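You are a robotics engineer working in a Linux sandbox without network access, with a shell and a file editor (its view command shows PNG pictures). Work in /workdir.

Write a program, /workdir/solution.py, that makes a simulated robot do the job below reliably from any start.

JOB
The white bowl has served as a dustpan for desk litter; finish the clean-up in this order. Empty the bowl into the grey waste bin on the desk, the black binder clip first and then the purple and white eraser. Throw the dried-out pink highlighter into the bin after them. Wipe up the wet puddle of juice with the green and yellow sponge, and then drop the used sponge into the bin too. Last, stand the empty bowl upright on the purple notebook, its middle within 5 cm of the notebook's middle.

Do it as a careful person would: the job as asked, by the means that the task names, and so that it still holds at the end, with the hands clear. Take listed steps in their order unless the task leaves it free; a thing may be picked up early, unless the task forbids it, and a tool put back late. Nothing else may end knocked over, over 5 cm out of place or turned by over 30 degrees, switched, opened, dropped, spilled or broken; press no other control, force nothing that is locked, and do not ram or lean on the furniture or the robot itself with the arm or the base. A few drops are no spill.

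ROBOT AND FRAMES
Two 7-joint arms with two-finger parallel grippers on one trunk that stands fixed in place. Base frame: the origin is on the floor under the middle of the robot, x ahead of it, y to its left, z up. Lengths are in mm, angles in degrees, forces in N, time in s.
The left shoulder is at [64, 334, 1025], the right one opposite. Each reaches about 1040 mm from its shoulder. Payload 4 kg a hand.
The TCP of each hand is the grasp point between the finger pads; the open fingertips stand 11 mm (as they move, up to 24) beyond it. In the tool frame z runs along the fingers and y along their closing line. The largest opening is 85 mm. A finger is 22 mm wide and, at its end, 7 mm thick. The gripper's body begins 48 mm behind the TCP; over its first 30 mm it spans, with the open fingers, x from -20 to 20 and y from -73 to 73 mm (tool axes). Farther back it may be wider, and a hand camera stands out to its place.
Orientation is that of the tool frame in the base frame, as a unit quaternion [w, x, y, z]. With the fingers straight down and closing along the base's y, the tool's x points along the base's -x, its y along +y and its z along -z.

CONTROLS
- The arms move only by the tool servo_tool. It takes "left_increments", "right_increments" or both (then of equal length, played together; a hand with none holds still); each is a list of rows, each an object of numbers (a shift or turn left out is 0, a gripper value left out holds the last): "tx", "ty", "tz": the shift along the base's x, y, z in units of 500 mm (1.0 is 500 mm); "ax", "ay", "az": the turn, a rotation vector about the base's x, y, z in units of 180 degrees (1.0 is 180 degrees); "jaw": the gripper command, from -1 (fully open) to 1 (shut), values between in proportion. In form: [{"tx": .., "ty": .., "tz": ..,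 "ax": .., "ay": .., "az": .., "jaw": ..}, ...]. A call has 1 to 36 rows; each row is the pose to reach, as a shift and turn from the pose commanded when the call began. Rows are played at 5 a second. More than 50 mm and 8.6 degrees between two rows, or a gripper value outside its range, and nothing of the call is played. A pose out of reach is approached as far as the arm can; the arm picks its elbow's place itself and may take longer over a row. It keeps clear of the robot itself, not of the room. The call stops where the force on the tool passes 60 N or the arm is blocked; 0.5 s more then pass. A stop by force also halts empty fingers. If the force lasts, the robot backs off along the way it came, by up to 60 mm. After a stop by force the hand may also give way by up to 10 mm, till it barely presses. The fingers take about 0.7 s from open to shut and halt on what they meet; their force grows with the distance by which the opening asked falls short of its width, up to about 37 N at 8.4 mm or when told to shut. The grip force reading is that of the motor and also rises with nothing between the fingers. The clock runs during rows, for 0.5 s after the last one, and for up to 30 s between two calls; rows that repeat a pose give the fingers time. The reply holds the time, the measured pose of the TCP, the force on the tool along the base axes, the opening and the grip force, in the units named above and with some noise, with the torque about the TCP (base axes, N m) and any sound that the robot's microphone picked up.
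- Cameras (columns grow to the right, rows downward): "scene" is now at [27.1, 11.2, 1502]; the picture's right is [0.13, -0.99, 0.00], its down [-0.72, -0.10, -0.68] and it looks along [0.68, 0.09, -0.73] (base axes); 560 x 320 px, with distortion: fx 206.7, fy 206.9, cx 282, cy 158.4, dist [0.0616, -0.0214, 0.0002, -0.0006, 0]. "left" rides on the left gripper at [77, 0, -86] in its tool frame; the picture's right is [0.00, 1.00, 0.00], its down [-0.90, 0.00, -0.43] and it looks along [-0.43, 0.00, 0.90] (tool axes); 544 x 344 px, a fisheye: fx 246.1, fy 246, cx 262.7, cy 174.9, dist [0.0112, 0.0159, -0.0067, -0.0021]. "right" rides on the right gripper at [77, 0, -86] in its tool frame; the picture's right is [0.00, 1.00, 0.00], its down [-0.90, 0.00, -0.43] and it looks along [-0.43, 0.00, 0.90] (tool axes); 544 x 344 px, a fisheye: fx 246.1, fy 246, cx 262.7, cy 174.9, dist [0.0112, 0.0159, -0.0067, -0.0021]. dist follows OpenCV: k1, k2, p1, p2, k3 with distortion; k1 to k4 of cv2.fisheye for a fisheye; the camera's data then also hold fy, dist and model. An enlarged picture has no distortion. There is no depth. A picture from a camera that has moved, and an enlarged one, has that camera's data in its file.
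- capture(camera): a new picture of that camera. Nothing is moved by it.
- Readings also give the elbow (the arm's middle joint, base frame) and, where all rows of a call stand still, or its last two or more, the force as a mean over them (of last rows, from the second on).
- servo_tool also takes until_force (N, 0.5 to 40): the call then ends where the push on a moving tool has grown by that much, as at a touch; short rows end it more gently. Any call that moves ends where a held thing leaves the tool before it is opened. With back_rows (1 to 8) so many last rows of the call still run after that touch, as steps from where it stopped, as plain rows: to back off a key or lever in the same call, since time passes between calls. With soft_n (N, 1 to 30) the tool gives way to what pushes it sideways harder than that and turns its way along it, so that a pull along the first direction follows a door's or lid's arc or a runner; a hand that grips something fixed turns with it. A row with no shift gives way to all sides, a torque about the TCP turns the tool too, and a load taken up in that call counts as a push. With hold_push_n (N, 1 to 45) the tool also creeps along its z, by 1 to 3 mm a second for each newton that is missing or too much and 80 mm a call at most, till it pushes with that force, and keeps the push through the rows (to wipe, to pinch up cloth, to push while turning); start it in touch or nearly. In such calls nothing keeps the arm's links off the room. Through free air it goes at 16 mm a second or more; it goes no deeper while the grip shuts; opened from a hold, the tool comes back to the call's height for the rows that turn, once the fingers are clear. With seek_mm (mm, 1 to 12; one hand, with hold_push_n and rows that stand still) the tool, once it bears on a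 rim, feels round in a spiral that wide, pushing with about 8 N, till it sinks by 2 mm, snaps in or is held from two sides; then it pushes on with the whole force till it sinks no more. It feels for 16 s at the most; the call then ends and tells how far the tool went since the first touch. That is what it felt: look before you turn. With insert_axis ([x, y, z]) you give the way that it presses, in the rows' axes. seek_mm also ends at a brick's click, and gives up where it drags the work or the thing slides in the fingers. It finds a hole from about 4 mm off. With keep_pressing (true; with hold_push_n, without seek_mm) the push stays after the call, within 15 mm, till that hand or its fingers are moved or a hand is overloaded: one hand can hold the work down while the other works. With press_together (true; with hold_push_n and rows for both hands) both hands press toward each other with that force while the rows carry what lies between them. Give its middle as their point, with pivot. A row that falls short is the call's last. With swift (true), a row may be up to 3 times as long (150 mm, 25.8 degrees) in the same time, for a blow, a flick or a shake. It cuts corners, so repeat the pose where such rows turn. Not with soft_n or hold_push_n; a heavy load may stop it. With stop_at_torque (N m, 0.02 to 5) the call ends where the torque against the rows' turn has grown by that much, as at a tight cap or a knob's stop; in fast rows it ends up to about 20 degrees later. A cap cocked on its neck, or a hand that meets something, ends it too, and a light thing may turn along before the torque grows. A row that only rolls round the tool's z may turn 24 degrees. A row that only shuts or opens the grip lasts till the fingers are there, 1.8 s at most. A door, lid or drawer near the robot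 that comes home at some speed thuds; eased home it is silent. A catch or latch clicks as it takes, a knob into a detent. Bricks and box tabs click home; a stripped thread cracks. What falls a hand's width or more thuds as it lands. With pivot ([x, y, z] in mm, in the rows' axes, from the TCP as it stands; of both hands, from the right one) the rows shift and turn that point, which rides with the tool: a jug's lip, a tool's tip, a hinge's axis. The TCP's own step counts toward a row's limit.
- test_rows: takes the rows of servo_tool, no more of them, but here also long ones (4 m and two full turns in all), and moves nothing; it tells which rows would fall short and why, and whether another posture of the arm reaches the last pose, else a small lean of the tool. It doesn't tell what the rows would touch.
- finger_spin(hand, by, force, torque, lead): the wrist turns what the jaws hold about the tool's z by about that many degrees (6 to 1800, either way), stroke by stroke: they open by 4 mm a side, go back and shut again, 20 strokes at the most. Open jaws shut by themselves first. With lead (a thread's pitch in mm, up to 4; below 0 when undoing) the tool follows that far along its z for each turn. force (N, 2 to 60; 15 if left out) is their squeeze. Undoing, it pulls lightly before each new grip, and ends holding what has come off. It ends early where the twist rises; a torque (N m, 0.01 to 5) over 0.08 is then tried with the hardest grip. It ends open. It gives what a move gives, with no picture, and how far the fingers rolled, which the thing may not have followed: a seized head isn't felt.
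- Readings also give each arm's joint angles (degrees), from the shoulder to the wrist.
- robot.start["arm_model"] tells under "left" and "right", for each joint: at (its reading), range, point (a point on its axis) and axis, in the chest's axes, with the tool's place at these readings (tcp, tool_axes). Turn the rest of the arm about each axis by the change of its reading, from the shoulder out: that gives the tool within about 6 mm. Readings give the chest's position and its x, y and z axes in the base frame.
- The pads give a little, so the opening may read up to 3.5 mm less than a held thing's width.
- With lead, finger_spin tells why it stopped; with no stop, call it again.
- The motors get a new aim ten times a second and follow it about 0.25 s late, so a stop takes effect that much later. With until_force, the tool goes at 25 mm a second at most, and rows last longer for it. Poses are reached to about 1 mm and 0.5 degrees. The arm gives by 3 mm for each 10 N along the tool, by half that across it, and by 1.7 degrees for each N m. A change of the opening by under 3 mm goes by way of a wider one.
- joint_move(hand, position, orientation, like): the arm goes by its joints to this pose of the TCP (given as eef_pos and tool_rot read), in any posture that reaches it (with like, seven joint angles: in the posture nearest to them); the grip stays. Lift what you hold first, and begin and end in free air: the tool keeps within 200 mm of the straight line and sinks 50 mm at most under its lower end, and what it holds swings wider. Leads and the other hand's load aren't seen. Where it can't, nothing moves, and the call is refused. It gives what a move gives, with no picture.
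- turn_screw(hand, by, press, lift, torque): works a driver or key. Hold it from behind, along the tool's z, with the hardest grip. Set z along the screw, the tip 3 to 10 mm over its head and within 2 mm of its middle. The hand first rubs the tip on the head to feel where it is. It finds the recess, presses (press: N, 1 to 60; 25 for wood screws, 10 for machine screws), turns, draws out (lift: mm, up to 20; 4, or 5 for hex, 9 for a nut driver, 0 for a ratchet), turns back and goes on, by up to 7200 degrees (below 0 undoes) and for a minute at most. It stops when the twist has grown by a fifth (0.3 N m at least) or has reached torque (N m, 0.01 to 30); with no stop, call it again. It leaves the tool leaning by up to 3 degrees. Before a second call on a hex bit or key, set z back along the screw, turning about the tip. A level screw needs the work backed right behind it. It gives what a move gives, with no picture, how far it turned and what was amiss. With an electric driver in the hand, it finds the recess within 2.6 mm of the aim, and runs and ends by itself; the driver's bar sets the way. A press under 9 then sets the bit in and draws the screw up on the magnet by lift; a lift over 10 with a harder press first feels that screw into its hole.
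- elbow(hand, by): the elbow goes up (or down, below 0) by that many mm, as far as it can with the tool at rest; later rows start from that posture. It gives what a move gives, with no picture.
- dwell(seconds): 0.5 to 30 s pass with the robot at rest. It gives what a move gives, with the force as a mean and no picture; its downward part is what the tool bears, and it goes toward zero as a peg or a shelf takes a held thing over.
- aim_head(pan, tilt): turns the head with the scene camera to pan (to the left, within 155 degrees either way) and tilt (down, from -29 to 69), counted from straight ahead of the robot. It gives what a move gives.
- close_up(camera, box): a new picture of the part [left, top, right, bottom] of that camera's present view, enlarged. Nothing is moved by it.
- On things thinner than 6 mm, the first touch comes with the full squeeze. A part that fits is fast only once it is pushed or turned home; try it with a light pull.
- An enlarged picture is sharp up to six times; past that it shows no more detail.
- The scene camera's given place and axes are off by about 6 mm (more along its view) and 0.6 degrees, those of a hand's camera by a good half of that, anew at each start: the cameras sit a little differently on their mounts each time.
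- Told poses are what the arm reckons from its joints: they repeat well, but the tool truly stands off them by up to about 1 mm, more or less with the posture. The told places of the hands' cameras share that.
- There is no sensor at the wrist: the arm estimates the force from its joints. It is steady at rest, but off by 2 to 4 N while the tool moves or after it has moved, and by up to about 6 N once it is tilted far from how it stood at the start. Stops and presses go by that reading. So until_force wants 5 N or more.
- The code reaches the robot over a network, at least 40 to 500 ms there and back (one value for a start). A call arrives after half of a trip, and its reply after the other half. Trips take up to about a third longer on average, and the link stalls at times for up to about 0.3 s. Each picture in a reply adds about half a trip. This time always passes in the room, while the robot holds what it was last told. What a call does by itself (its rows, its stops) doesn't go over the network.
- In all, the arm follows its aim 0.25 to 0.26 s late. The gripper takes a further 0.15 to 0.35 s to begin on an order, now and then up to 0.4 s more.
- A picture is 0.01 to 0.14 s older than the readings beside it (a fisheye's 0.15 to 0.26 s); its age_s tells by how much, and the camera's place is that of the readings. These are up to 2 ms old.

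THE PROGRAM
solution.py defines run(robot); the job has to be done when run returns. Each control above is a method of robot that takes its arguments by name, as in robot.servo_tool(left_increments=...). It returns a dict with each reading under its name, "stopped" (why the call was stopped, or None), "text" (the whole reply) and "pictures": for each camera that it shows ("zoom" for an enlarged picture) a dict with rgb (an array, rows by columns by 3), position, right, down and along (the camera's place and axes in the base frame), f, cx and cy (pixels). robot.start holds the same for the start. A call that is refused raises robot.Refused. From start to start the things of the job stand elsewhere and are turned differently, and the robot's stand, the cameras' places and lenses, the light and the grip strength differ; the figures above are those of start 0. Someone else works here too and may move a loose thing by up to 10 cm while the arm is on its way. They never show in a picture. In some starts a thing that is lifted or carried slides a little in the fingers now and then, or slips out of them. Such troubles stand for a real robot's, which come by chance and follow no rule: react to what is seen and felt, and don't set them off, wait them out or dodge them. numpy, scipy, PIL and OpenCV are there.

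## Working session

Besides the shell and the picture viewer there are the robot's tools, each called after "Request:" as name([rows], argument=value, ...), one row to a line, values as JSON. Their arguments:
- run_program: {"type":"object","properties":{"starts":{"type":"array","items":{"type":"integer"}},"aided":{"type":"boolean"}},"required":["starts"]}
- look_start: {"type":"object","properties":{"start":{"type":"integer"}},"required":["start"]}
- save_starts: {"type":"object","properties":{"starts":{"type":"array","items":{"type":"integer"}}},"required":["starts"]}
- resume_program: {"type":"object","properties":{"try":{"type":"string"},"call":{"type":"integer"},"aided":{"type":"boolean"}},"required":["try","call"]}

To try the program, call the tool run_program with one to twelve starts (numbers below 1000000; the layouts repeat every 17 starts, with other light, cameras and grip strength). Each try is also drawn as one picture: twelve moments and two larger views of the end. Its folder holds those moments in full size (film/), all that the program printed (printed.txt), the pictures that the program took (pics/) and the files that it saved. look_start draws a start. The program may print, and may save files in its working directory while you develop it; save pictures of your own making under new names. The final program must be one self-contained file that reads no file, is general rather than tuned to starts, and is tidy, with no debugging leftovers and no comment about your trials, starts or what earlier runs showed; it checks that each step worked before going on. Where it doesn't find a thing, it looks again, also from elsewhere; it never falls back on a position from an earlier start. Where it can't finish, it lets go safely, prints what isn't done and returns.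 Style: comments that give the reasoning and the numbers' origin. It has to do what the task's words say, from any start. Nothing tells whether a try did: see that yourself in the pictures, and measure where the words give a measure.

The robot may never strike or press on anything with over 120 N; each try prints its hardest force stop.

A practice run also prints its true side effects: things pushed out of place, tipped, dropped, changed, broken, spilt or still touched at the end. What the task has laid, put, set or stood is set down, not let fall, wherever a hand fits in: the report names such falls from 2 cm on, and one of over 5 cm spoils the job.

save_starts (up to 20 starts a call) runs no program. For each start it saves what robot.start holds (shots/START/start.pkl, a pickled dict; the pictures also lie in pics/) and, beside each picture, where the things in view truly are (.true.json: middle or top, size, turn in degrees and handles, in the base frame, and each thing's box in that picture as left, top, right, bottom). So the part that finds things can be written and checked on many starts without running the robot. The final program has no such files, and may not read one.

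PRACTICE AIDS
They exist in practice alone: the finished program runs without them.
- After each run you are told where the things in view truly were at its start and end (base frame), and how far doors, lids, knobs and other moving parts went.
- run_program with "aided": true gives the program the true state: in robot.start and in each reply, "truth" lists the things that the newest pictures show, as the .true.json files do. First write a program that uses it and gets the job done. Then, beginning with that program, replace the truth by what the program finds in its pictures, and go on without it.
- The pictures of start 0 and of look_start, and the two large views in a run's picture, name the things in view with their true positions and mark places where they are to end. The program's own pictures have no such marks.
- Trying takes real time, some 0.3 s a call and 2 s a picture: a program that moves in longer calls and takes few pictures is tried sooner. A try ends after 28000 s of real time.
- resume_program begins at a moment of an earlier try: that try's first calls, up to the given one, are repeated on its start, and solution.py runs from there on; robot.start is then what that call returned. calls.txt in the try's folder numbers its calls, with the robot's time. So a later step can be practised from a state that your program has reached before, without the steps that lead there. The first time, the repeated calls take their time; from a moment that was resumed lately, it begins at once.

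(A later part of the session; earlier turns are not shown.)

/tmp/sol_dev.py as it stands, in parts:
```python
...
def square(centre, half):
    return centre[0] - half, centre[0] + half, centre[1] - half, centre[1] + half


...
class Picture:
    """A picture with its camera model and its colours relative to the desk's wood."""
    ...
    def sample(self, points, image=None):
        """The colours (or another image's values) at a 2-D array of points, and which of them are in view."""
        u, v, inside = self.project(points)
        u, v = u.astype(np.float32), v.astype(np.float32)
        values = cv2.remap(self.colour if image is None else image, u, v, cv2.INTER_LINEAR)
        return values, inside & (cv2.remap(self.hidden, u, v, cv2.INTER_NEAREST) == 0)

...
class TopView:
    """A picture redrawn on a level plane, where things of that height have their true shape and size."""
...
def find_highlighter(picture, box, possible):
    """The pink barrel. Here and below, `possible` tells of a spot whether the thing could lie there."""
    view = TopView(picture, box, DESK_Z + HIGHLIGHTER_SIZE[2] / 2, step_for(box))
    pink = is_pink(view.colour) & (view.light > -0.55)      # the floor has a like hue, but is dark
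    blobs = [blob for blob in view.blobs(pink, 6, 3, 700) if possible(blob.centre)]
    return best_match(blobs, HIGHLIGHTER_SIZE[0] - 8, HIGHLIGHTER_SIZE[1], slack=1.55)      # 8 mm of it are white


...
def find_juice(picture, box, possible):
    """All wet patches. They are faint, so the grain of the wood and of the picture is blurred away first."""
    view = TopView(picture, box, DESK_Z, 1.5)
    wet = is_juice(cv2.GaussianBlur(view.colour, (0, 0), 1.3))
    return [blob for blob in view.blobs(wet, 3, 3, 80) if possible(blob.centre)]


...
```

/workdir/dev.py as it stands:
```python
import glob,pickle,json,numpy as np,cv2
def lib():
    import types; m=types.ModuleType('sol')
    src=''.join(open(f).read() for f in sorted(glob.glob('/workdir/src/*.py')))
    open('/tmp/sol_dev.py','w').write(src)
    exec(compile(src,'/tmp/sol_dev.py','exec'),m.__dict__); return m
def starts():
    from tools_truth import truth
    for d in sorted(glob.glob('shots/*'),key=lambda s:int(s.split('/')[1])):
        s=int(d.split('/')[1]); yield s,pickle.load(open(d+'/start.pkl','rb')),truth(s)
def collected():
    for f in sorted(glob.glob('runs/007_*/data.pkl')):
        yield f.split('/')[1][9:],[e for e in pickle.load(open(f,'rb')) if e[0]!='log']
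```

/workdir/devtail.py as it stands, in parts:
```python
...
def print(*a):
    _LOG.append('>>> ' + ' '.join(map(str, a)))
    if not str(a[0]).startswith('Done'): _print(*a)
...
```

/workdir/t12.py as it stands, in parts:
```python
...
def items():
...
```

View /workdir/view/a.png

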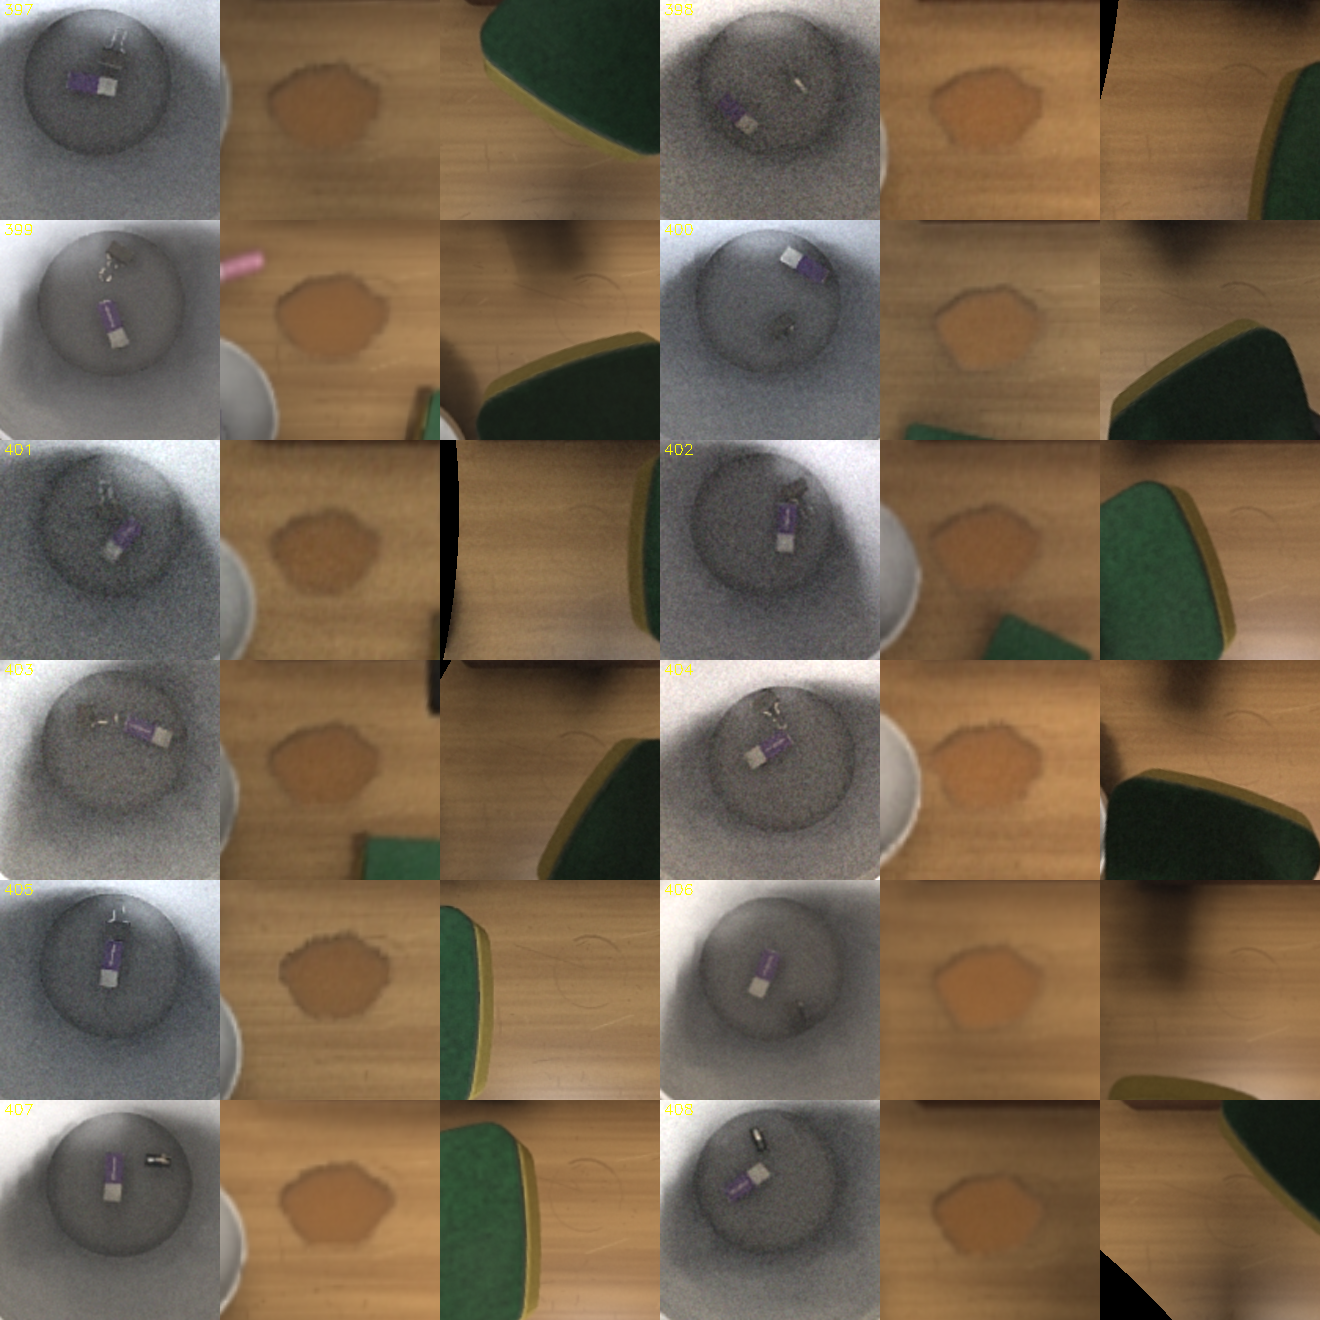

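```bash
cd /workdir; cat > t37.py <<'EOF'
import glob,json,sys,cv2,numpy as np
from dev import lib
m=lib()
def load(f):
    d=json.load(open(f[:-4]+'.json')); d={k:(np.array(v) if isinstance(v,list) else v) for k,v in d.items()}
    d['rgb']=cv2.imread(f)[:,:,::-1].copy(); return d
tiles=[]
for d in sorted(glob.glob(sys.argv[1])):
    S=sorted(glob.glob(d+'/pics/*_scene.png')); R=sorted(glob.glob(d+'/pics/*_right.png'))
    P=[p for f in R[1:6] for p in m.find_juice(m.Picture(load(f)),m.WORK_AREA,lambda s:True) if 2500<p.area<9000]
    mid=np.median([p.centre for p in P],axis=0)
    def top(f):
        p=m.Picture(load(f)); v=m.TopView(p,m.square(mid,110),m.DESK_Z,1.0); rgb,seen=p.sample(v.points,p.data['rgb'])
        return (rgb*seen[...,None])[::-1,::-1,::-1].astype(np.uint8)[:220,:220].copy()
    a=top(d+'/pics/000_scene.png'); cv2.putText(a,d[-3:],(3,14),0,.5,(0,255,255))
    tiles.append(np.hstack([a,top(S[-1])]))
cv2.imwrite('view/a.png',np.vstack([np.hstack(tiles[i:i+3]) for i in range(0,len(tiles),3)]))
for d in sys.argv[2:]:
    print(d)
    for f in sorted(glob.glob(d+'/pics/*_right.png')):
        p=m.Picture(load(f)); h=m.find_highlighter(p,m.WORK_AREA,lambda s:True)
        if h: print('  ',f[-13:],'cam z %.0f'%p.position[2],'highlighter',h.centre.round(),round(h.angle))
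EOF
python3 t37.py 'runs/038_*' runs/038_start397 runs/038_start401; sed -n 48,66p runs/038_start397/calls.txt | tr '\n' ';'; echo; sed -n 48,66p runs/038_start401/calls.txt | tr '\n' ';'
```

```text
runs/038_start397
   000_right.png cam z 1335 highlighter [537. 518.] 19
   005_right.png cam z 1335 highlighter [538. 517.] 19
   009_right.png cam z 1162 highlighter [ 450. -195.] 89
   012_right.png cam z 1163 highlighter [ 449. -192.] 90
   014_right.png cam z 1162 highlighter [ 454. -189.] 88
   019_right.png cam z 1162 highlighter [ 456. -193.] 88
   028_right.png cam z 963 highlighter [ 446. -196.] 89
   037_right.png cam z 969 highlighter [ 450. -208.] 90
   071_right.png cam z 1260 highlighter [ 452. -198.] 89
   074_right.png cam z 963 highlighter [ 453. -193.] 89
   080_right.png cam z 1180 highlighter [ 537. -151.] 90
   102_right.png cam z 1181 highlighter [ 558. -139.] 95
   105_right.png cam z 964 highlighter [ 555. -151.] 95
runs/038_start401
   007_right.png cam z 1162 highlighter [ 691. -136.] 90
   009_right.png cam z 1162 highlighter [ 692. -138.] 90
   012_right.png cam z 1162 highlighter [ 689. -137.] 90
   016_right.png cam z 1162 highlighter [ 688. -134.] 90
   021_right.png cam z 1261 highlighter [ 690. -141.] 90
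   043_right.png cam z 1260 highlighter [ 691. -142.] 90
   048_right.png cam z 972 highlighter [ 692. -138.] 90
   064_right.png cam z 1260 highlighter [ 690. -139.] 90
   068_right.png cam z 964 highlighter [ 692. -139.] 90
   075_right.png cam z 1180 highlighter [692. -66.] 90
   078_right.png cam z 964 highlighter [692. -70.] 90
48 118.8 s capture;49 127.6 s servo_tool;50 129.4 s servo_tool;51 131.7 s servo_tool;52 134.7 s servo_tool;53 136.7 s servo_tool;54 137.2 s capture;55 141.7 s servo_tool;56 142.2 s capture;57 143.0 s capture;58 149.2 s servo_tool;59 151.3 s servo_tool;60 153.9 s servo_tool;61 157.3 s servo_tool;62 157.8 s capture;63 162.2 s servo_tool;64 166.4 s servo_tool;65 166.9 s capture;66 170.2 s servo_tool;
48 99.6 s servo_tool;49 101.7 s servo_tool;50 104.3 s servo_tool;51 105.8 s servo_tool;52 106.0 s capture;53 110.5 s servo_tool;54 110.7 s capture;55 111.1 s capture;56 116.9 s servo_tool;57 118.8 s servo_tool;58 120.9 s servo_tool;59 123.2 s servo_tool;60 123.4 s capture;61 126.5 s servo_tool;62 126.7 s capture;63 127.0 s capture;64 132.9 s servo_tool;65 134.8 s servo_tool;66 136.7 s servo_tool;
```

View /workdir/view/a.png

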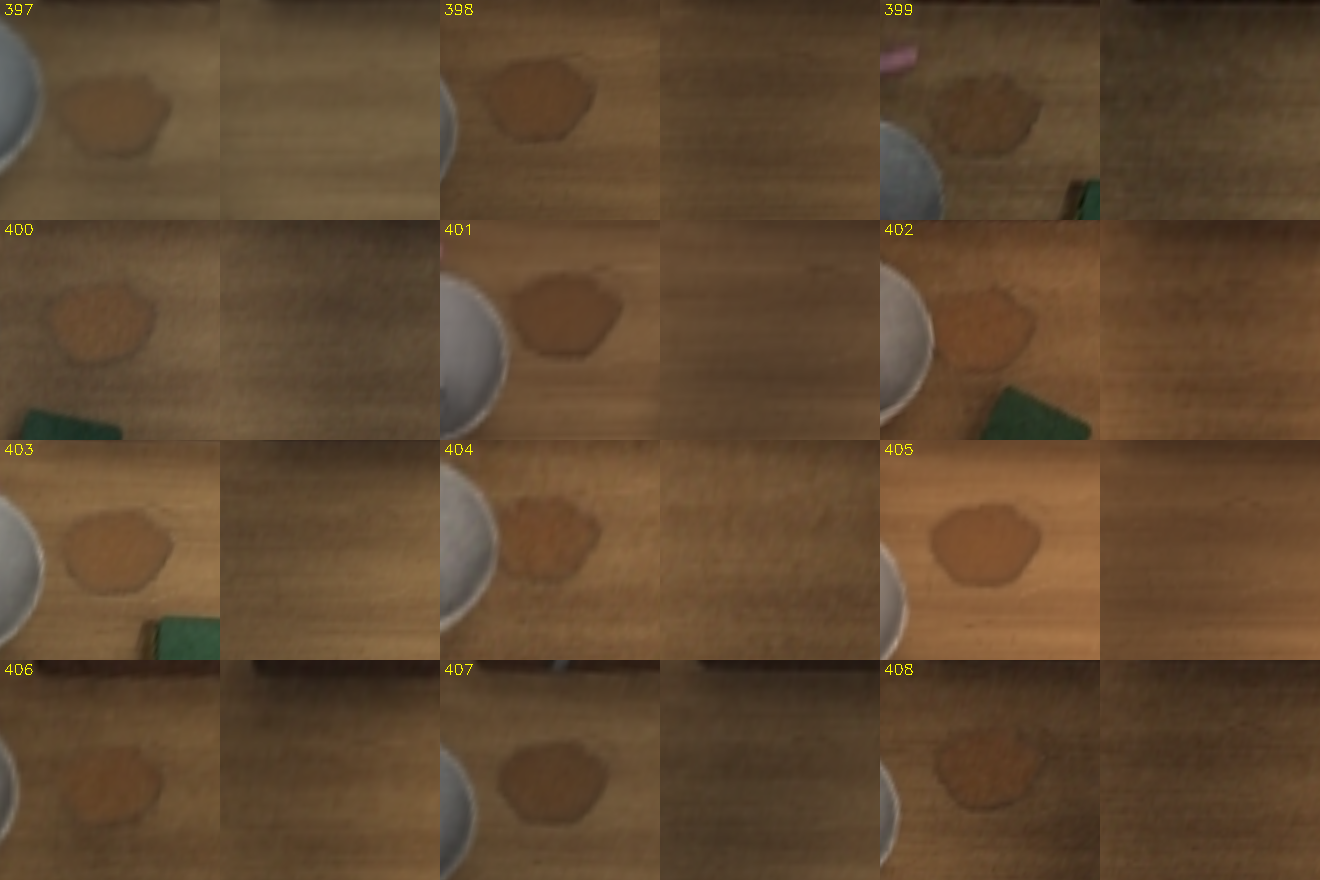

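Request:
run_program(starts=[409,410,411,412,413,414,415,416,417,418,419,420])

```text
start 409: the program ran to its end; ended at 316 s after 140 calls; force stops 0; side effects: none; picture: runs/039_start409/film.png
truly, at the start (base frame, mm): binder clip middle [500.0, -358.0, 766.0], turned -174.0 degrees; waste bin middle [524.0, 52.0, 885.0], turned 91.0 degrees; eraser middle [496.0, -371.0, 770.0], turned -175.0 degrees; highlighter middle [690.0, -130.0, 758.0], turned -90.0 degrees; sponge middle [686.0, -500.0, 766.0]; cereal bowl middle [495.0, -359.0, 784.0], turned 96.0 degrees; notebook middle [542.0, 472.0, 756.0], turned -31.0 degrees
truly, at the end (base frame, mm): binder clip middle [554.0, 38.0, 762.0], turned -134.0 degrees; waste bin middle [524.0, 52.0, 885.0], turned 91.0 degrees; cereal bowl middle [538.0, 465.0, 797.0], turned 64.0 degrees; notebook middle [542.0, 472.0, 756.0], turned -31.0 degrees
truly, parts that move: record player start key slides from 0 (shut) to 2 (open) mm: -0 at the start, -0 to -0 on the way, -0 at the end; record player volume knob turns from -140 (shut) to 140 (open) degrees: -140 at the start, -140 to -140 on the way, -140 at the end; speed switch slides from 0 (shut) to 30 (open) mm: 0 at the start, 0 to 0 on the way, 0 at the end; platter turns from 0 (shut) to 360 (open) degrees: -0 at the start, -0 to -0 on the way, -0 at the end; tonearm turns from 14 (shut) to -2 (open) degrees: 13.9 at the start, 13.9 to 13.9 on the way, 13.9 at the end; tape recorder lid turns from 0 (shut) to 100 (open) degrees: -0 at the start, -0 to -0 on the way, -0 at the end; tape rewind key slides from 0 (shut) to 2 (open) mm: -0 at the start, -0 to -0 on the way, -0 at the end; tape stop key slides from 0 (shut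) to 2 (open) mm: -0 at the start, -0 to -0 on the way, -0 at the end
Done: find the bin and the bowl
Done: put the binder clip into the bin
Done: put the eraser into the bin
Trying again: the highlighter is not in the hand
Done: throw the highlighter into the bin
Done: wipe up the juice
Done: drop the sponge into the bin
Done: stand the bowl on the notebook

start 410: the program ran to its end; ended at 290 s after 128 calls; force stops 0; side effects: none; picture: runs/039_start410/film.png
truly, at the start (base frame, mm): binder clip middle [462.0, -244.0, 766.0], turned 90.0 degrees; waste bin middle [525.0, 50.0, 885.0], turned -90.0 degrees; eraser middle [450.0, -239.0, 770.0], turned 89.0 degrees; highlighter middle [606.0, -138.0, 758.0], turned 34.0 degrees; sponge middle [608.0, -564.0, 766.0]; cereal bowl middle [462.0, -239.0, 784.0], turned 0.0 degrees; notebook middle [517.0, 408.0, 756.0], turned -128.0 degrees
truly, at the end (base frame, mm): binder clip middle [535.0, -1.0, 762.0], turned 160.0 degrees; waste bin middle [525.0, 50.0, 885.0], turned -90.0 degrees; cereal bowl middle [504.0, 396.0, 797.0], turned -118.0 degrees; notebook middle [517.0, 408.0, 756.0], turned -128.0 degrees
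truly, parts that move: tape stop key slides from 0 (shut) to 2 (open) mm: -0 at the start, -0 to -0 on the way, -0 at the end; speed switch slides from 0 (shut) to 30 (open) mm: 0 at the start, 0 to 0 on the way, 0 at the end; tape play key slides from 0 (shut) to 2 (open) mm: -0 at the start, -0 to -0 on the way, -0 at the end; tape record key slides from 0 (shut) to 2 (open) mm: -0 at the start, -0 to -0 on the way, -0 at the end; tape rewind key slides from 0 (shut) to 2 (open) mm: -0 at the start, -0 to -0 on the way, -0 at the end; platter turns from 0 (shut) to 360 (open) degrees: -0 at the start, -0 to -0 on the way, -0 at the end; record player start key slides from 0 (shut) to 2 (open) mm: -0 at the start, -0 to -0 on the way, -0 at the end; tape recorder lid turns from 0 (shut) to 100 (open) degrees: -0 at the start, -0 to -0 on the way, -0 at the end
Done: find the bin and the bowl
Done: put the binder clip into the bin
Done: put the eraser into the bin
Done: throw the highlighter into the bin
Done: wipe up the juice
Done: drop the sponge into the bin
Done: stand the bowl on the notebook

start 411: the program ran to its end; ended at 330 s after 162 calls; force stops 0; side effects: none; picture: runs/039_start411/film.png
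truly, at the start (base frame, mm): binder clip middle [423.0, -138.0, 766.0], turned -179.0 degrees; waste bin middle [422.0, 141.0, 885.0], turned 4.0 degrees; eraser middle [418.0, -151.0, 770.0], turned 180.0 degrees; highlighter middle [590.0, -80.0, 758.0], turned -90.0 degrees; sponge middle [435.0, -387.0, 766.0]; cereal bowl middle [418.0, -139.0, 784.0], turned 91.0 degrees; notebook middle [461.0, 463.0, 756.0], turned 162.0 degrees
truly, at the end (base frame, mm): binder clip middle [387.0, 98.0, 756.0], turned -171.0 degrees; waste bin middle [422.0, 141.0, 885.0], turned 4.0 degrees; sponge middle [412.0, 168.0, 782.0]; cereal bowl middle [451.0, 469.0, 797.0], turned 137.0 degrees; notebook middle [461.0, 463.0, 756.0], turned 162.0 degrees; left tempo fader middle [402.0, -758.0, 791.0], slid to 18.0 (shut 0.0, open 36.0); left play key middle [385.0, -782.0, 787.0], slid to -0.0 (shut 0.0, open 2.0); left deck first pad middle [419.0, -780.0, 787.0], slid to -0.0 (shut 0.0, open 2.0); left cue key middle [384.0, -808.0, 787.0], slid to -0.0 (shut 0.0, open 2.0); left deck second pad middle [418.0, -799.0, 787.0], slid to -0.0 (shut 0.0, open 2.0); left beat key middle [384.0, -834.0, 787.0], slid to -0.0 (shut 0.0, open 2.0); left deck third pad middle [418.0, -819.0, 787.0], slid to -0.0 (shut 0.0, open 2.0); left jog wheel middle [479.0, -802.0, 793.0], turned to -0.0 degrees (shut 0.0, open 360.0); left deck fourth pad middle [418.0, -838.0, 787.0], slid to -0.0 (shut 0.0, open 2.0); crossfader middle [381.0, -871.0, 792.0], slid to 0.8 (shut 0.0, open 42.0)
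truly, parts that move: tape stop key slides from 0 (shut) to 2 (open) mm: -0 at the start, -0 to -0 on the way, -0 at the end; tape rewind key slides from 0 (shut) to 2 (open) mm: -0 at the start, -0 to -0 on the way, -0 at the end; speed switch slides from 0 (shut) to 30 (open) mm: 0 at the start, 0 to 0 on the way, 0 at the end; tape play key slides from 0 (shut) to 2 (open) mm: -0 at the start, -0 to -0 on the way, -0 at the end; tape record key slides from 0 (shut) to 2 (open) mm: -0 at the start, -0 to -0 on the way, -0 at the end; record player start key slides from 0 (shut) to 2 (open) mm: -0 at the start, -0 to -0 on the way, -0 at the end; platter turns from 0 (shut) to 360 (open) degrees: -0 at the start, -0 to -0 on the way, -0 at the end; tape recorder lid turns from 0 (shut) to 100 (open) degrees: -0 at the start, -0 to -0 on the way, -0 at the end
Done: find the bin and the bowl
Trying again: the right arm was stopped on its way
Trying again: the fingers met something above the binder clip
Done: put the binder clip into the bin
Done: put the eraser into the bin
Done: throw the highlighter into the bin
Done: wipe up the juice
Done: drop the sponge into the bin
Done: stand the bowl on the notebook

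start 412: the program ran to its end; ended at 296 s after 136 calls; force stops 0; side effects: none; picture: runs/039_start412/film.png
truly, at the start (base frame, mm): binder clip middle [570.0, -121.0, 766.0], turned 0.0 degrees; waste bin middle [575.0, 150.0, 885.0], turned -90.0 degrees; eraser middle [575.0, -108.0, 770.0], turned -1.0 degrees; highlighter middle [649.0, -17.0, 758.0], turned -174.0 degrees; sponge middle [534.0, -275.0, 766.0]; cereal bowl middle [575.0, -120.0, 784.0], turned -90.0 degrees; notebook middle [525.0, 410.0, 756.0], turned -58.0 degrees
truly, at the end (base frame, mm): binder clip middle [533.0, 99.0, 762.0], turned 152.0 degrees; waste bin middle [575.0, 150.0, 885.0], turned -90.0 degrees; cereal bowl middle [525.0, 408.0, 797.0], turned 135.0 degrees; notebook middle [525.0, 410.0, 756.0], turned -58.0 degrees; left tempo fader middle [502.0, -758.0, 791.0], slid to 18.0 (shut 0.0, open 36.0); left play key middle [485.0, -782.0, 787.0], slid to -0.0 (shut 0.0, open 2.0); left pad mode key middle [503.0, -780.0, 787.0], slid to -0.0 (shut 0.0, open 2.0); left cue key middle [484.0, -808.0, 787.0], slid to -0.0 (shut 0.0, open 2.0)
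truly, parts that move: tape stop key slides from 0 (shut) to 2 (open) mm: -0 at the start, -0 to -0 on the way, -0 at the end; platter turns from 0 (shut) to 360 (open) degrees: -0 at the start, -0 to -0 on the way, -0 at the end; tape rewind key slides from 0 (shut) to 2 (open) mm: -0 at the start, -0 to -0 on the way, -0 at the end; tape play key slides from 0 (shut) to 2 (open) mm: -0 at the start, -0 to -0 on the way, -0 at the end; tape record key slides from 0 (shut) to 2 (open) mm: -0 at the start, -0 to -0 on the way, -0 at the end; speed switch slides from 0 (shut) to 30 (open) mm: 0 at the start, 0 to 0 on the way, 0 at the end; tape recorder lid turns from 0 (shut) to 100 (open) degrees: -0 at the start, -0 to -0 on the way, -0 at the end; record player start key slides from 0 (shut) to 2 (open) mm: -0 at the start, -0 to -0 on the way, -0 at the end
Done: find the bin and the bowl
Done: put the binder clip into the bin
Done: put the eraser into the bin
Done: throw the highlighter into the bin
Done: wipe up the juice
Done: drop the sponge into the bin
Done: stand the bowl on the notebook

start 413: the program ran to its end; ended at 345 s after 137 calls; force stops 0; side effects: none; picture: runs/039_start413/film.png
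truly, at the start (base frame, mm): binder clip middle [459.0, -143.0, 766.0], turned -9.0 degrees; waste bin middle [520.0, 89.0, 885.0], turned -4.0 degrees; eraser middle [466.0, -131.0, 770.0], turned -10.0 degrees; highlighter middle [640.0, -130.0, 758.0], turned -90.0 degrees; sponge middle [435.0, -429.0, 766.0]; cereal bowl middle [464.0, -143.0, 784.0], turned -99.0 degrees; notebook middle [483.0, 407.0, 756.0], turned 92.0 degrees
truly, at the end (base frame, mm): binder clip middle [471.0, 44.0, 762.0], turned 130.0 degrees; waste bin middle [520.0, 89.0, 885.0], turned -4.0 degrees; cereal bowl middle [473.0, 393.0, 797.0], turned 114.0 degrees; notebook middle [483.0, 407.0, 756.0], turned 92.0 degrees; left tempo fader middle [452.0, -808.0, 791.0], slid to 18.0 (shut 0.0, open 36.0); left play key middle [435.0, -832.0, 787.0], slid to -0.0 (shut 0.0, open 2.0); left pad mode key middle [453.0, -830.0, 787.0], slid to -0.0 (shut 0.0, open 2.0)
truly, parts that move: tape stop key slides from 0 (shut) to 2 (open) mm: -0 at the start, -0 to -0 on the way, -0 at the end; tape rewind key slides from 0 (shut) to 2 (open) mm: -0 at the start, -0 to -0 on the way, -0 at the end; speed switch slides from 0 (shut) to 30 (open) mm: 0 at the start, 0 to 0 on the way, 0 at the end; tape play key slides from 0 (shut) to 2 (open) mm: -0 at the start, -0 to -0 on the way, -0 at the end; tape record key slides from 0 (shut) to 2 (open) mm: -0 at the start, -0 to -0 on the way, -0 at the end; tape recorder lid turns from 0 (shut) to 100 (open) degrees: -0 at the start, -0 to -0 on the way, -0 at the end; platter turns from 0 (shut) to 360 (open) degrees: -0 at the start, -0 to -0 on the way, -0 at the end; record player start key slides from 0 (shut) to 2 (open) mm: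 -0 at the start, -0 to -0 on the way, -0 at the end
Done: find the bin and the bowl
Done: put the binder clip into the bin
Done: put the eraser into the bin
Done: throw the highlighter into the bin
Done: wipe up the juice
Done: drop the sponge into the bin
Done: stand the bowl on the notebook

start 414: the program ran to its end; ended at 304 s after 137 calls; force stops 0; side effects: none; picture: runs/039_start414/film.png
truly, at the start (base frame, mm): binder clip middle [596.0, -149.0, 766.0], turned 26.0 degrees; waste bin middle [537.0, 136.0, 885.0], turned 78.0 degrees; eraser middle [595.0, -135.0, 770.0], turned 25.0 degrees; highlighter middle [454.0, -185.0, 758.0], turned -91.0 degrees; sponge middle [485.0, -526.0, 766.0]; cereal bowl middle [600.0, -146.0, 784.0], turned -64.0 degrees; notebook middle [581.0, 415.0, 756.0], turned -163.0 degrees
truly, at the end (base frame, mm): binder clip middle [559.0, 99.0, 756.0], turned -24.0 degrees; waste bin middle [537.0, 136.0, 885.0], turned 78.0 degrees; cereal bowl middle [574.0, 406.0, 797.0], turned -169.0 degrees; notebook middle [581.0, 415.0, 756.0], turned -163.0 degrees
truly, parts that move: tape recorder lid turns from 0 (shut) to 100 (open) degrees: -0 at the start, -0 to -0 on the way, -0 at the end; platter turns from 0 (shut) to 360 (open) degrees: -0 at the start, -0 to -0 on the way, -0 at the end; tape stop key slides from 0 (shut) to 2 (open) mm: -0 at the start, -0 to -0 on the way, -0 at the end; tape rewind key slides from 0 (shut) to 2 (open) mm: -0 at the start, -0 to -0 on the way, -0 at the end; speed switch slides from 0 (shut) to 30 (open) mm: 0 at the start, 0 to 0 on the way, 0 at the end; tape play key slides from 0 (shut) to 2 (open) mm: -0 at the start, -0 to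 -0 on the way, -0 at the end; tape record key slides from 0 (shut) to 2 (open) mm: -0 at the start, -0 to -0 on the way, -0 at the end; record player start key slides from 0 (shut) to 2 (open) mm: -0 at the start, -0 to -0 on the way, -0 at the end
Done: find the bin and the bowl
Done: put the binder clip into the bin
Done: put the eraser into the bin
Done: throw the highlighter into the bin
Done: wipe up the juice
Done: drop the sponge into the bin
Done: stand the bowl on the notebook

start 415: the program ran to its end; ended at 305 s after 138 calls; force stops 0; side effects: none; picture: runs/039_start415/film.png
truly, at the start (base frame, mm): binder clip middle [506.0, -141.0, 766.0], turned 59.0 degrees; waste bin middle [525.0, 100.0, 885.0], turned -90.0 degrees; eraser middle [498.0, -130.0, 770.0], turned 58.0 degrees; highlighter middle [640.0, -130.0, 758.0], turned -90.0 degrees; sponge middle [611.0, -496.0, 766.0]; cereal bowl middle [508.0, -136.0, 784.0], turned -31.0 degrees; notebook middle [564.0, 368.0, 756.0], turned 5.0 degrees
truly, at the end (base frame, mm): binder clip middle [555.0, 46.0, 762.0], turned 114.0 degrees; waste bin middle [525.0, 100.0, 885.0], turned -90.0 degrees; cereal bowl middle [560.0, 359.0, 797.0], turned -167.0 degrees; notebook middle [564.0, 368.0, 756.0], turned 5.0 degrees; left tempo fader middle [452.0, -808.0, 791.0], slid to 18.0 (shut 0.0, open 36.0); left play key middle [435.0, -832.0, 787.0], slid to -0.0 (shut 0.0, open 2.0)
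truly, parts that move: tape recorder lid turns from 0 (shut) to 100 (open) degrees: -0 at the start, -0 to -0 on the way, -0 at the end; tape stop key slides from 0 (shut) to 2 (open) mm: -0 at the start, -0 to -0 on the way, -0 at the end; tape rewind key slides from 0 (shut) to 2 (open) mm: -0 at the start, -0 to -0 on the way, -0 at the end; tape play key slides from 0 (shut) to 2 (open) mm: -0 at the start, -0 to -0 on the way, -0 at the end; speed switch slides from 0 (shut) to 30 (open) mm: 0 at the start, 0 to 0 on the way, 0 at the end; tape record key slides from 0 (shut) to 2 (open) mm: -0 at the start, -0 to -0 on the way, -0 at the end; platter turns from 0 (shut) to 360 (open) degrees: -0 at the start, -0 to -0 on the way, -0 at the end; record player start key slides from 0 (shut) to 2 (open) mm: -0 at the start, -0 to -0 on the way, -0 at the end
Done: find the bin and the bowl
Done: put the binder clip into the bin
Done: put the eraser into the bin
Done: throw the highlighter into the bin
Done: wipe up the juice
Done: drop the sponge into the bin
Done: stand the bowl on the notebook

start 416: the program ran to its end; ended at 299 s after 133 calls; force stops 0; side effects: none; picture: runs/039_start416/film.png
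truly, at the start (base frame, mm): binder clip middle [464.0, -175.0, 766.0], turned 177.0 degrees; waste bin middle [480.0, 91.0, 885.0], turned 82.0 degrees; eraser middle [459.0, -187.0, 770.0], turned 176.0 degrees; highlighter middle [623.0, -183.0, 758.0], turned -73.0 degrees; sponge middle [453.0, -423.0, 766.0]; cereal bowl middle [459.0, -175.0, 784.0], turned 88.0 degrees; notebook middle [600.0, 489.0, 756.0], turned -112.0 degrees
truly, at the end (base frame, mm): binder clip middle [502.0, 29.0, 762.0], turned 171.0 degrees; waste bin middle [480.0, 91.0, 885.0], turned 82.0 degrees; cereal bowl middle [592.0, 491.0, 797.0], turned 163.0 degrees; notebook middle [600.0, 489.0, 756.0], turned -112.0 degrees; left tempo fader middle [452.0, -808.0, 791.0], slid to 18.0 (shut 0.0, open 36.0); left play key middle [435.0, -832.0, 787.0], slid to -0.0 (shut 0.0, open 2.0)
truly, parts that move: tape stop key slides from 0 (shut) to 2 (open) mm: -0 at the start, -0 to -0 on the way, -0 at the end; tape rewind key slides from 0 (shut) to 2 (open) mm: -0 at the start, -0 to -0 on the way, -0 at the end; speed switch slides from 0 (shut) to 30 (open) mm: 0 at the start, 0 to 0 on the way, 0 at the end; tape play key slides from 0 (shut) to 2 (open) mm: -0 at the start, -0 to -0 on the way, -0 at the end; tape record key slides from 0 (shut) to 2 (open) mm: -0 at the start, -0 to -0 on the way, -0 at the end; record player start key slides from 0 (shut) to 2 (open) mm: -0 at the start, -0 to -0 on the way, -0 at the end; platter turns from 0 (shut) to 360 (open) degrees: -0 at the start, -0 to -0 on the way, -0 at the end; tape recorder lid turns from 0 (shut) to 100 (open) degrees: -0 at the start, -0 to -0 on the way, -0 at the end
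Done: find the bin and the bowl
Done: put the binder clip into the bin
Done: put the eraser into the bin
Done: throw the highlighter into the bin
Done: wipe up the juice
Done: drop the sponge into the bin
Done: stand the bowl on the notebook

start 417: the program ran to its end; ended at 368 s after 166 calls; force stops 0; side effects: none; picture: runs/039_start417/film.png
truly, at the start (base frame, mm): binder clip middle [530.0, -70.0, 766.0], turned 83.0 degrees; waste bin middle [496.0, 183.0, 885.0], turned -80.0 degrees; eraser middle [518.0, -64.0, 770.0], turned 82.0 degrees; highlighter middle [640.0, -80.0, 758.0], turned -90.0 degrees; sponge middle [442.0, -219.0, 766.0]; cereal bowl middle [530.0, -65.0, 784.0], turned -7.0 degrees; notebook middle [470.0, 455.0, 756.0], turned 4.0 degrees
truly, at the end (base frame, mm): binder clip middle [522.0, 252.0, 756.0], turned 100.0 degrees; waste bin middle [496.0, 183.0, 885.0], turned -80.0 degrees; cereal bowl middle [472.0, 444.0, 797.0], turned -150.0 degrees; notebook middle [470.0, 455.0, 756.0], turned 4.0 degrees; left tempo fader middle [452.0, -758.0, 791.0], slid to 18.0 (shut 0.0, open 36.0); left play key middle [435.0, -782.0, 787.0], slid to -0.0 (shut 0.0, open 2.0); left cue key middle [434.0, -808.0, 787.0], slid to -0.0 (shut 0.0, open 2.0); left deck first pad middle [469.0, -780.0, 787.0], slid to -0.0 (shut 0.0, open 2.0); left deck second pad middle [468.0, -799.0, 787.0], slid to -0.0 (shut 0.0, open 2.0); left beat key middle [434.0, -834.0, 787.0], slid to -0.0 (shut 0.0, open 2.0); left deck third pad middle [468.0, -819.0, 787.0], slid to -0.0 (shut 0.0, open 2.0)
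truly, parts that move: tape record key slides from 0 (shut) to 2 (open) mm: -0 at the start, -0 to -0 on the way, -0 at the end; tape recorder lid turns from 0 (shut) to 100 (open) degrees: -0 at the start, -0 to -0 on the way, -0 at the end; tape stop key slides from 0 (shut) to 2 (open) mm: -0 at the start, -0 to -0 on the way, -0 at the end; tape rewind key slides from 0 (shut) to 2 (open) mm: -0 at the start, -0 to -0 on the way, -0 at the end; tape play key slides from 0 (shut) to 2 (open) mm: -0 at the start, -0 to -0 on the way, -0 at the end; speed switch slides from 0 (shut) to 30 (open) mm: 0 at the start, 0 to 0 on the way, 0 at the end; platter turns from 0 (shut) to 360 (open) degrees: -0 at the start, -0 to -0 on the way, -0 at the end; top desk drawers desk drawer slides from 0 (shut) to 385 (open) mm: 0 at the start, 0 to 0 on the way, 0 at the end
Done: find the bin and the bowl
Trying again: the right arm was stopped on its way
Done: put the binder clip into the bin
Done: put the eraser into the bin
Trying again: the highlighter is not in the hand
Done: throw the highlighter into the bin
Done: wipe up the juice
Done: drop the sponge into the bin
Done: stand the bowl on the notebook

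start 418: the program ran to its end; ended at 305 s after 138 calls; force stops 0; side effects: none; picture: runs/039_start418/film.png
truly, at the start (base frame, mm): binder clip middle [543.0, -155.0, 766.0], turned -81.0 degrees; waste bin middle [525.0, 126.0, 885.0], turned -95.0 degrees; eraser middle [556.0, -158.0, 770.0], turned -82.0 degrees; highlighter middle [690.0, -130.0, 758.0], turned -90.0 degrees; sponge middle [528.0, -465.0, 766.0]; cereal bowl middle [544.0, -160.0, 784.0], turned -171.0 degrees; notebook middle [574.0, 396.0, 756.0], turned 73.0 degrees
truly, at the end (base frame, mm): binder clip middle [526.0, 172.0, 762.0], turned -40.0 degrees; waste bin middle [525.0, 126.0, 885.0], turned -95.0 degrees; cereal bowl middle [575.0, 396.0, 797.0], turned 86.0 degrees; notebook middle [574.0, 396.0, 756.0], turned 73.0 degrees
truly, parts that move: tape stop key slides from 0 (shut) to 2 (open) mm: -0 at the start, -0 to -0 on the way, -0 at the end; tape rewind key slides from 0 (shut) to 2 (open) mm: -0 at the start, -0 to -0 on the way, -0 at the end; tape play key slides from 0 (shut) to 2 (open) mm: -0 at the start, -0 to -0 on the way, -0 at the end; speed switch slides from 0 (shut) to 30 (open) mm: 0 at the start, 0 to 0 on the way, 0 at the end; tape record key slides from 0 (shut) to 2 (open) mm: -0 at the start, -0 to -0 on the way, -0 at the end; platter turns from 0 (shut) to 360 (open) degrees: -0 at the start, -0 to -0 on the way, -0 at the end; tape recorder lid turns from 0 (shut) to 100 (open) degrees: -0 at the start, -0 to -0 on the way, -0 at the end; record player start key slides from 0 (shut) to 2 (open) mm: -0 at the start, -0 to -0 on the way, -0 at the end
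Done: find the bin and the bowl
Done: put the binder clip into the bin
Done: put the eraser into the bin
Done: throw the highlighter into the bin
Done: wipe up the juice
Done: drop the sponge into the bin
Done: stand the bowl on the notebook

start 419: the program ran to its end; ended at 285 s after 135 calls; force stops 0; side effects: none; picture: runs/039_start419/film.png
truly, at the start (base frame, mm): binder clip middle [520.0, -121.0, 766.0], turned 0.0 degrees; waste bin middle [525.0, 150.0, 885.0], turned -90.0 degrees; eraser middle [525.0, -108.0, 770.0], turned -1.0 degrees; highlighter middle [570.0, -11.0, 758.0], turned -13.0 degrees; sponge middle [462.0, -305.0, 766.0]; cereal bowl middle [525.0, -120.0, 784.0], turned -90.0 degrees; notebook middle [636.0, 517.0, 756.0], turned 13.0 degrees
truly, at the end (base frame, mm): binder clip middle [553.0, 192.0, 762.0], turned 3.0 degrees; waste bin middle [525.0, 150.0, 885.0], turned -90.0 degrees; cereal bowl middle [635.0, 520.0, 797.0], turned -13.0 degrees; notebook middle [636.0, 517.0, 756.0], turned 13.0 degrees; left tempo fader middle [452.0, -758.0, 791.0], slid to 18.0 (shut 0.0, open 36.0); left play key middle [435.0, -782.0, 787.0], slid to -0.0 (shut 0.0, open 2.0); left pad mode key middle [453.0, -780.0, 787.0], slid to -0.0 (shut 0.0, open 2.0); left cue key middle [434.0, -808.0, 787.0], slid to -0.0 (shut 0.0, open 2.0); left deck first pad middle [469.0, -780.0, 787.0], slid to -0.0 (shut 0.0, open 2.0); left deck second pad middle [468.0, -799.0, 787.0], slid to -0.0 (shut 0.0, open 2.0); left beat key middle [434.0, -834.0, 787.0], slid to -0.0 (shut 0.0, open 2.0); left deck third pad middle [468.0, -819.0, 787.0], slid to -0.0 (shut 0.0, open 2.0)
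truly, parts that move: platter turns from 0 (shut) to 360 (open) degrees: -0 at the start, -0 to -0 on the way, -0 at the end; tape stop key slides from 0 (shut) to 2 (open) mm: -0 at the start, -0 to -0 on the way, -0 at the end; speed switch slides from 0 (shut) to 30 (open) mm: 0 at the start, 0 to 0 on the way, 0 at the end; tape rewind key slides from 0 (shut) to 2 (open) mm: -0 at the start, -0 to -0 on the way, -0 at the end; tape play key slides from 0 (shut) to 2 (open) mm: -0 at the start, -0 to -0 on the way, -0 at the end; tape record key slides from 0 (shut) to 2 (open) mm: -0 at the start, -0 to -0 on the way, -0 at the end; tape recorder lid turns from 0 (shut) to 100 (open) degrees: -0 at the start, -0 to -0 on the way, -0 at the end; record player start key slides from 0 (shut) to 2 (open) mm: -0 at the start, -0 to -0 on the way, -0 at the end
Done: find the bin and the bowl
Done: put the binder clip into the bin
Done: put the eraser into the bin
Done: throw the highlighter into the bin
Done: wipe up the juice
Done: drop the sponge into the bin
Done: stand the bowl on the notebook

start 420: the program ran to its end; ended at 299 s after 137 calls; force stops 0; side effects: none; picture: runs/039_start420/film.png
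truly, at the start (base frame, mm): binder clip middle [517.0, -188.0, 766.0], turned -83.0 degrees; waste bin middle [487.0, 81.0, 885.0], turned -103.0 degrees; eraser middle [530.0, -191.0, 770.0], turned -84.0 degrees; highlighter middle [640.0, -180.0, 758.0], turned -90.0 degrees; sponge middle [469.0, -438.0, 766.0]; cereal bowl middle [518.0, -193.0, 784.0], turned -173.0 degrees; notebook middle [607.0, 408.0, 756.0], turned -161.0 degrees
truly, at the end (base frame, mm): binder clip middle [509.0, 79.0, 762.0], turned -89.0 degrees; waste bin middle [487.0, 81.0, 885.0], turned -103.0 degrees; cereal bowl middle [601.0, 416.0, 797.0], turned -83.0 degrees; notebook middle [607.0, 408.0, 756.0], turned -161.0 degrees
truly, parts that move: tape stop key slides from 0 (shut) to 2 (open) mm: -0 at the start, -0 to -0 on the way, -0 at the end; tape rewind key slides from 0 (shut) to 2 (open) mm: -0 at the start, -0 to -0 on the way, -0 at the end; tape play key slides from 0 (shut) to 2 (open) mm: -0 at the start, -0 to -0 on the way, -0 at the end; tape record key slides from 0 (shut) to 2 (open) mm: -0 at the start, -0 to -0 on the way, -0 at the end; tape recorder lid turns from 0 (shut) to 100 (open) degrees: -0 at the start, -0 to -0 on the way, -0 at the end; speed switch slides from 0 (shut) to 30 (open) mm: 0 at the start, 0 to 0 on the way, 0 at the end; platter turns from 0 (shut) to 360 (open) degrees: -0 at the start, -0 to -0 on the way, -0 at the end; record player start key slides from 0 (shut) to 2 (open) mm: -0 at the start, -0 to -0 on the way, -0 at the end
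Done: find the bin and the bowl
Done: put the binder clip into the bin
Done: put the eraser into the bin
Done: throw the highlighter into the bin
Done: wipe up the juice
Done: drop the sponge into the bin
Done: stand the bowl on the notebook
```

```bash
cd /workdir; cat > t38.py <<'EOF'
import glob,json,sys,cv2,numpy as np
ims=[]
for d,n in (('runs/039_start411',10),('runs/039_start417',10)):
    R=sorted(glob.glob(d+'/pics/*_right.png'))
    Z=glob.glob(d+'/pics/*_zoom.png')
    last=sorted(Z)[-1].split('/')[-1]
    L=sorted([f for f in R[6:]+Z if f.split('/')[-1]<=last])
    print(d,[f.split('/')[-1][:-4] for f in L])
    for f in L[-n:]:
        im=cv2.resize(cv2.imread(f),(340,215),interpolation=cv2.INTER_AREA); p=json.load(open(f[:-4]+'.json'))['position']
        cv2.putText(im,'%s %s %s'%(d[-3:],f.split('/')[-1][:3],np.round(p).astype(int)),(3,14),0,.45,(0,255,255)); ims.append(im)
    while len(ims)%4: ims.append(ims[0]*0)
cv2.imwrite('view/a.png',np.vstack([np.hstack(ims[i:i+4]) for i in range(0,len(ims),4)]))
EOF
python3 t38.py; for s in 411 417; do sed -n 19,58p runs/039_start$s/calls.txt | sed 's/ s / /;s/servo_tool/S/;s/capture/C/' | tr '\n' ';'; echo; done
```

```text
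runs/039_start411 ['017_right', '021_right', '028_right', '033_right', '034_zoom', '036_right', '037_zoom', '040_right', '046_right', '052_right', '057_right', '064_right', '068_right', '076_right', '077_zoom']
runs/039_start417 ['019_right', '023_right', '032_right', '037_right', '038_zoom', '040_right', '041_zoom', '044_right', '050_right', '057_right', '062_right', '070_right', '071_zoom']
19 36.2 S;20 37.8 S;21 42.5 S;22 44.3 S;23 44.4 C;24 44.7 C;25 48.0 S;26 50.8 S;27 50.9 C;28 51.3 close_up;29 55.3 S;30 55.4 C;31 55.8 close_up;32 58.9 S;33 59.0 C;34 60.4 C;35 66.2 S;36 67.0 S;37 67.1 C;38 67.4 C;39 73.4 S;40 75.6 S;41 79.3 S;42 79.3 C;43 85.4 S;44 86.2 S;45 86.3 C;46 86.6 C;47 92.8 S;48 94.4 S;49 99.2 S;50 101.3 S;51 101.4 C;52 101.7 C;53 106.3 S;54 106.4 C;55 106.7 C;56 114.9 S;57 116.3 S;58 118.3 S;
19 35.9 C;20 43.1 S;21 44.8 S;22 49.6 S;23 54.4 S;24 55.7 S;25 56.0 C;26 56.4 C;27 59.5 S;28 62.5 S;29 62.7 C;30 63.3 close_up;31 66.4 S;32 66.7 C;33 67.2 close_up;34 69.3 S;35 69.6 C;36 70.9 C;37 77.1 S;38 78.9 elbow;39 79.1 C;40 79.7 C;41 85.8 S;42 87.6 S;43 92.5 S;44 94.2 S;45 94.5 C;46 95.0 C;47 100.1 S;48 100.3 C;49 100.8 C;50 109.3 S;51 110.8 S;52 113.0 S;53 115.7 S;54 117.5 S;55 117.7 C;56 118.3 close_up;57 123.0 S;58 123.2 C;
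```

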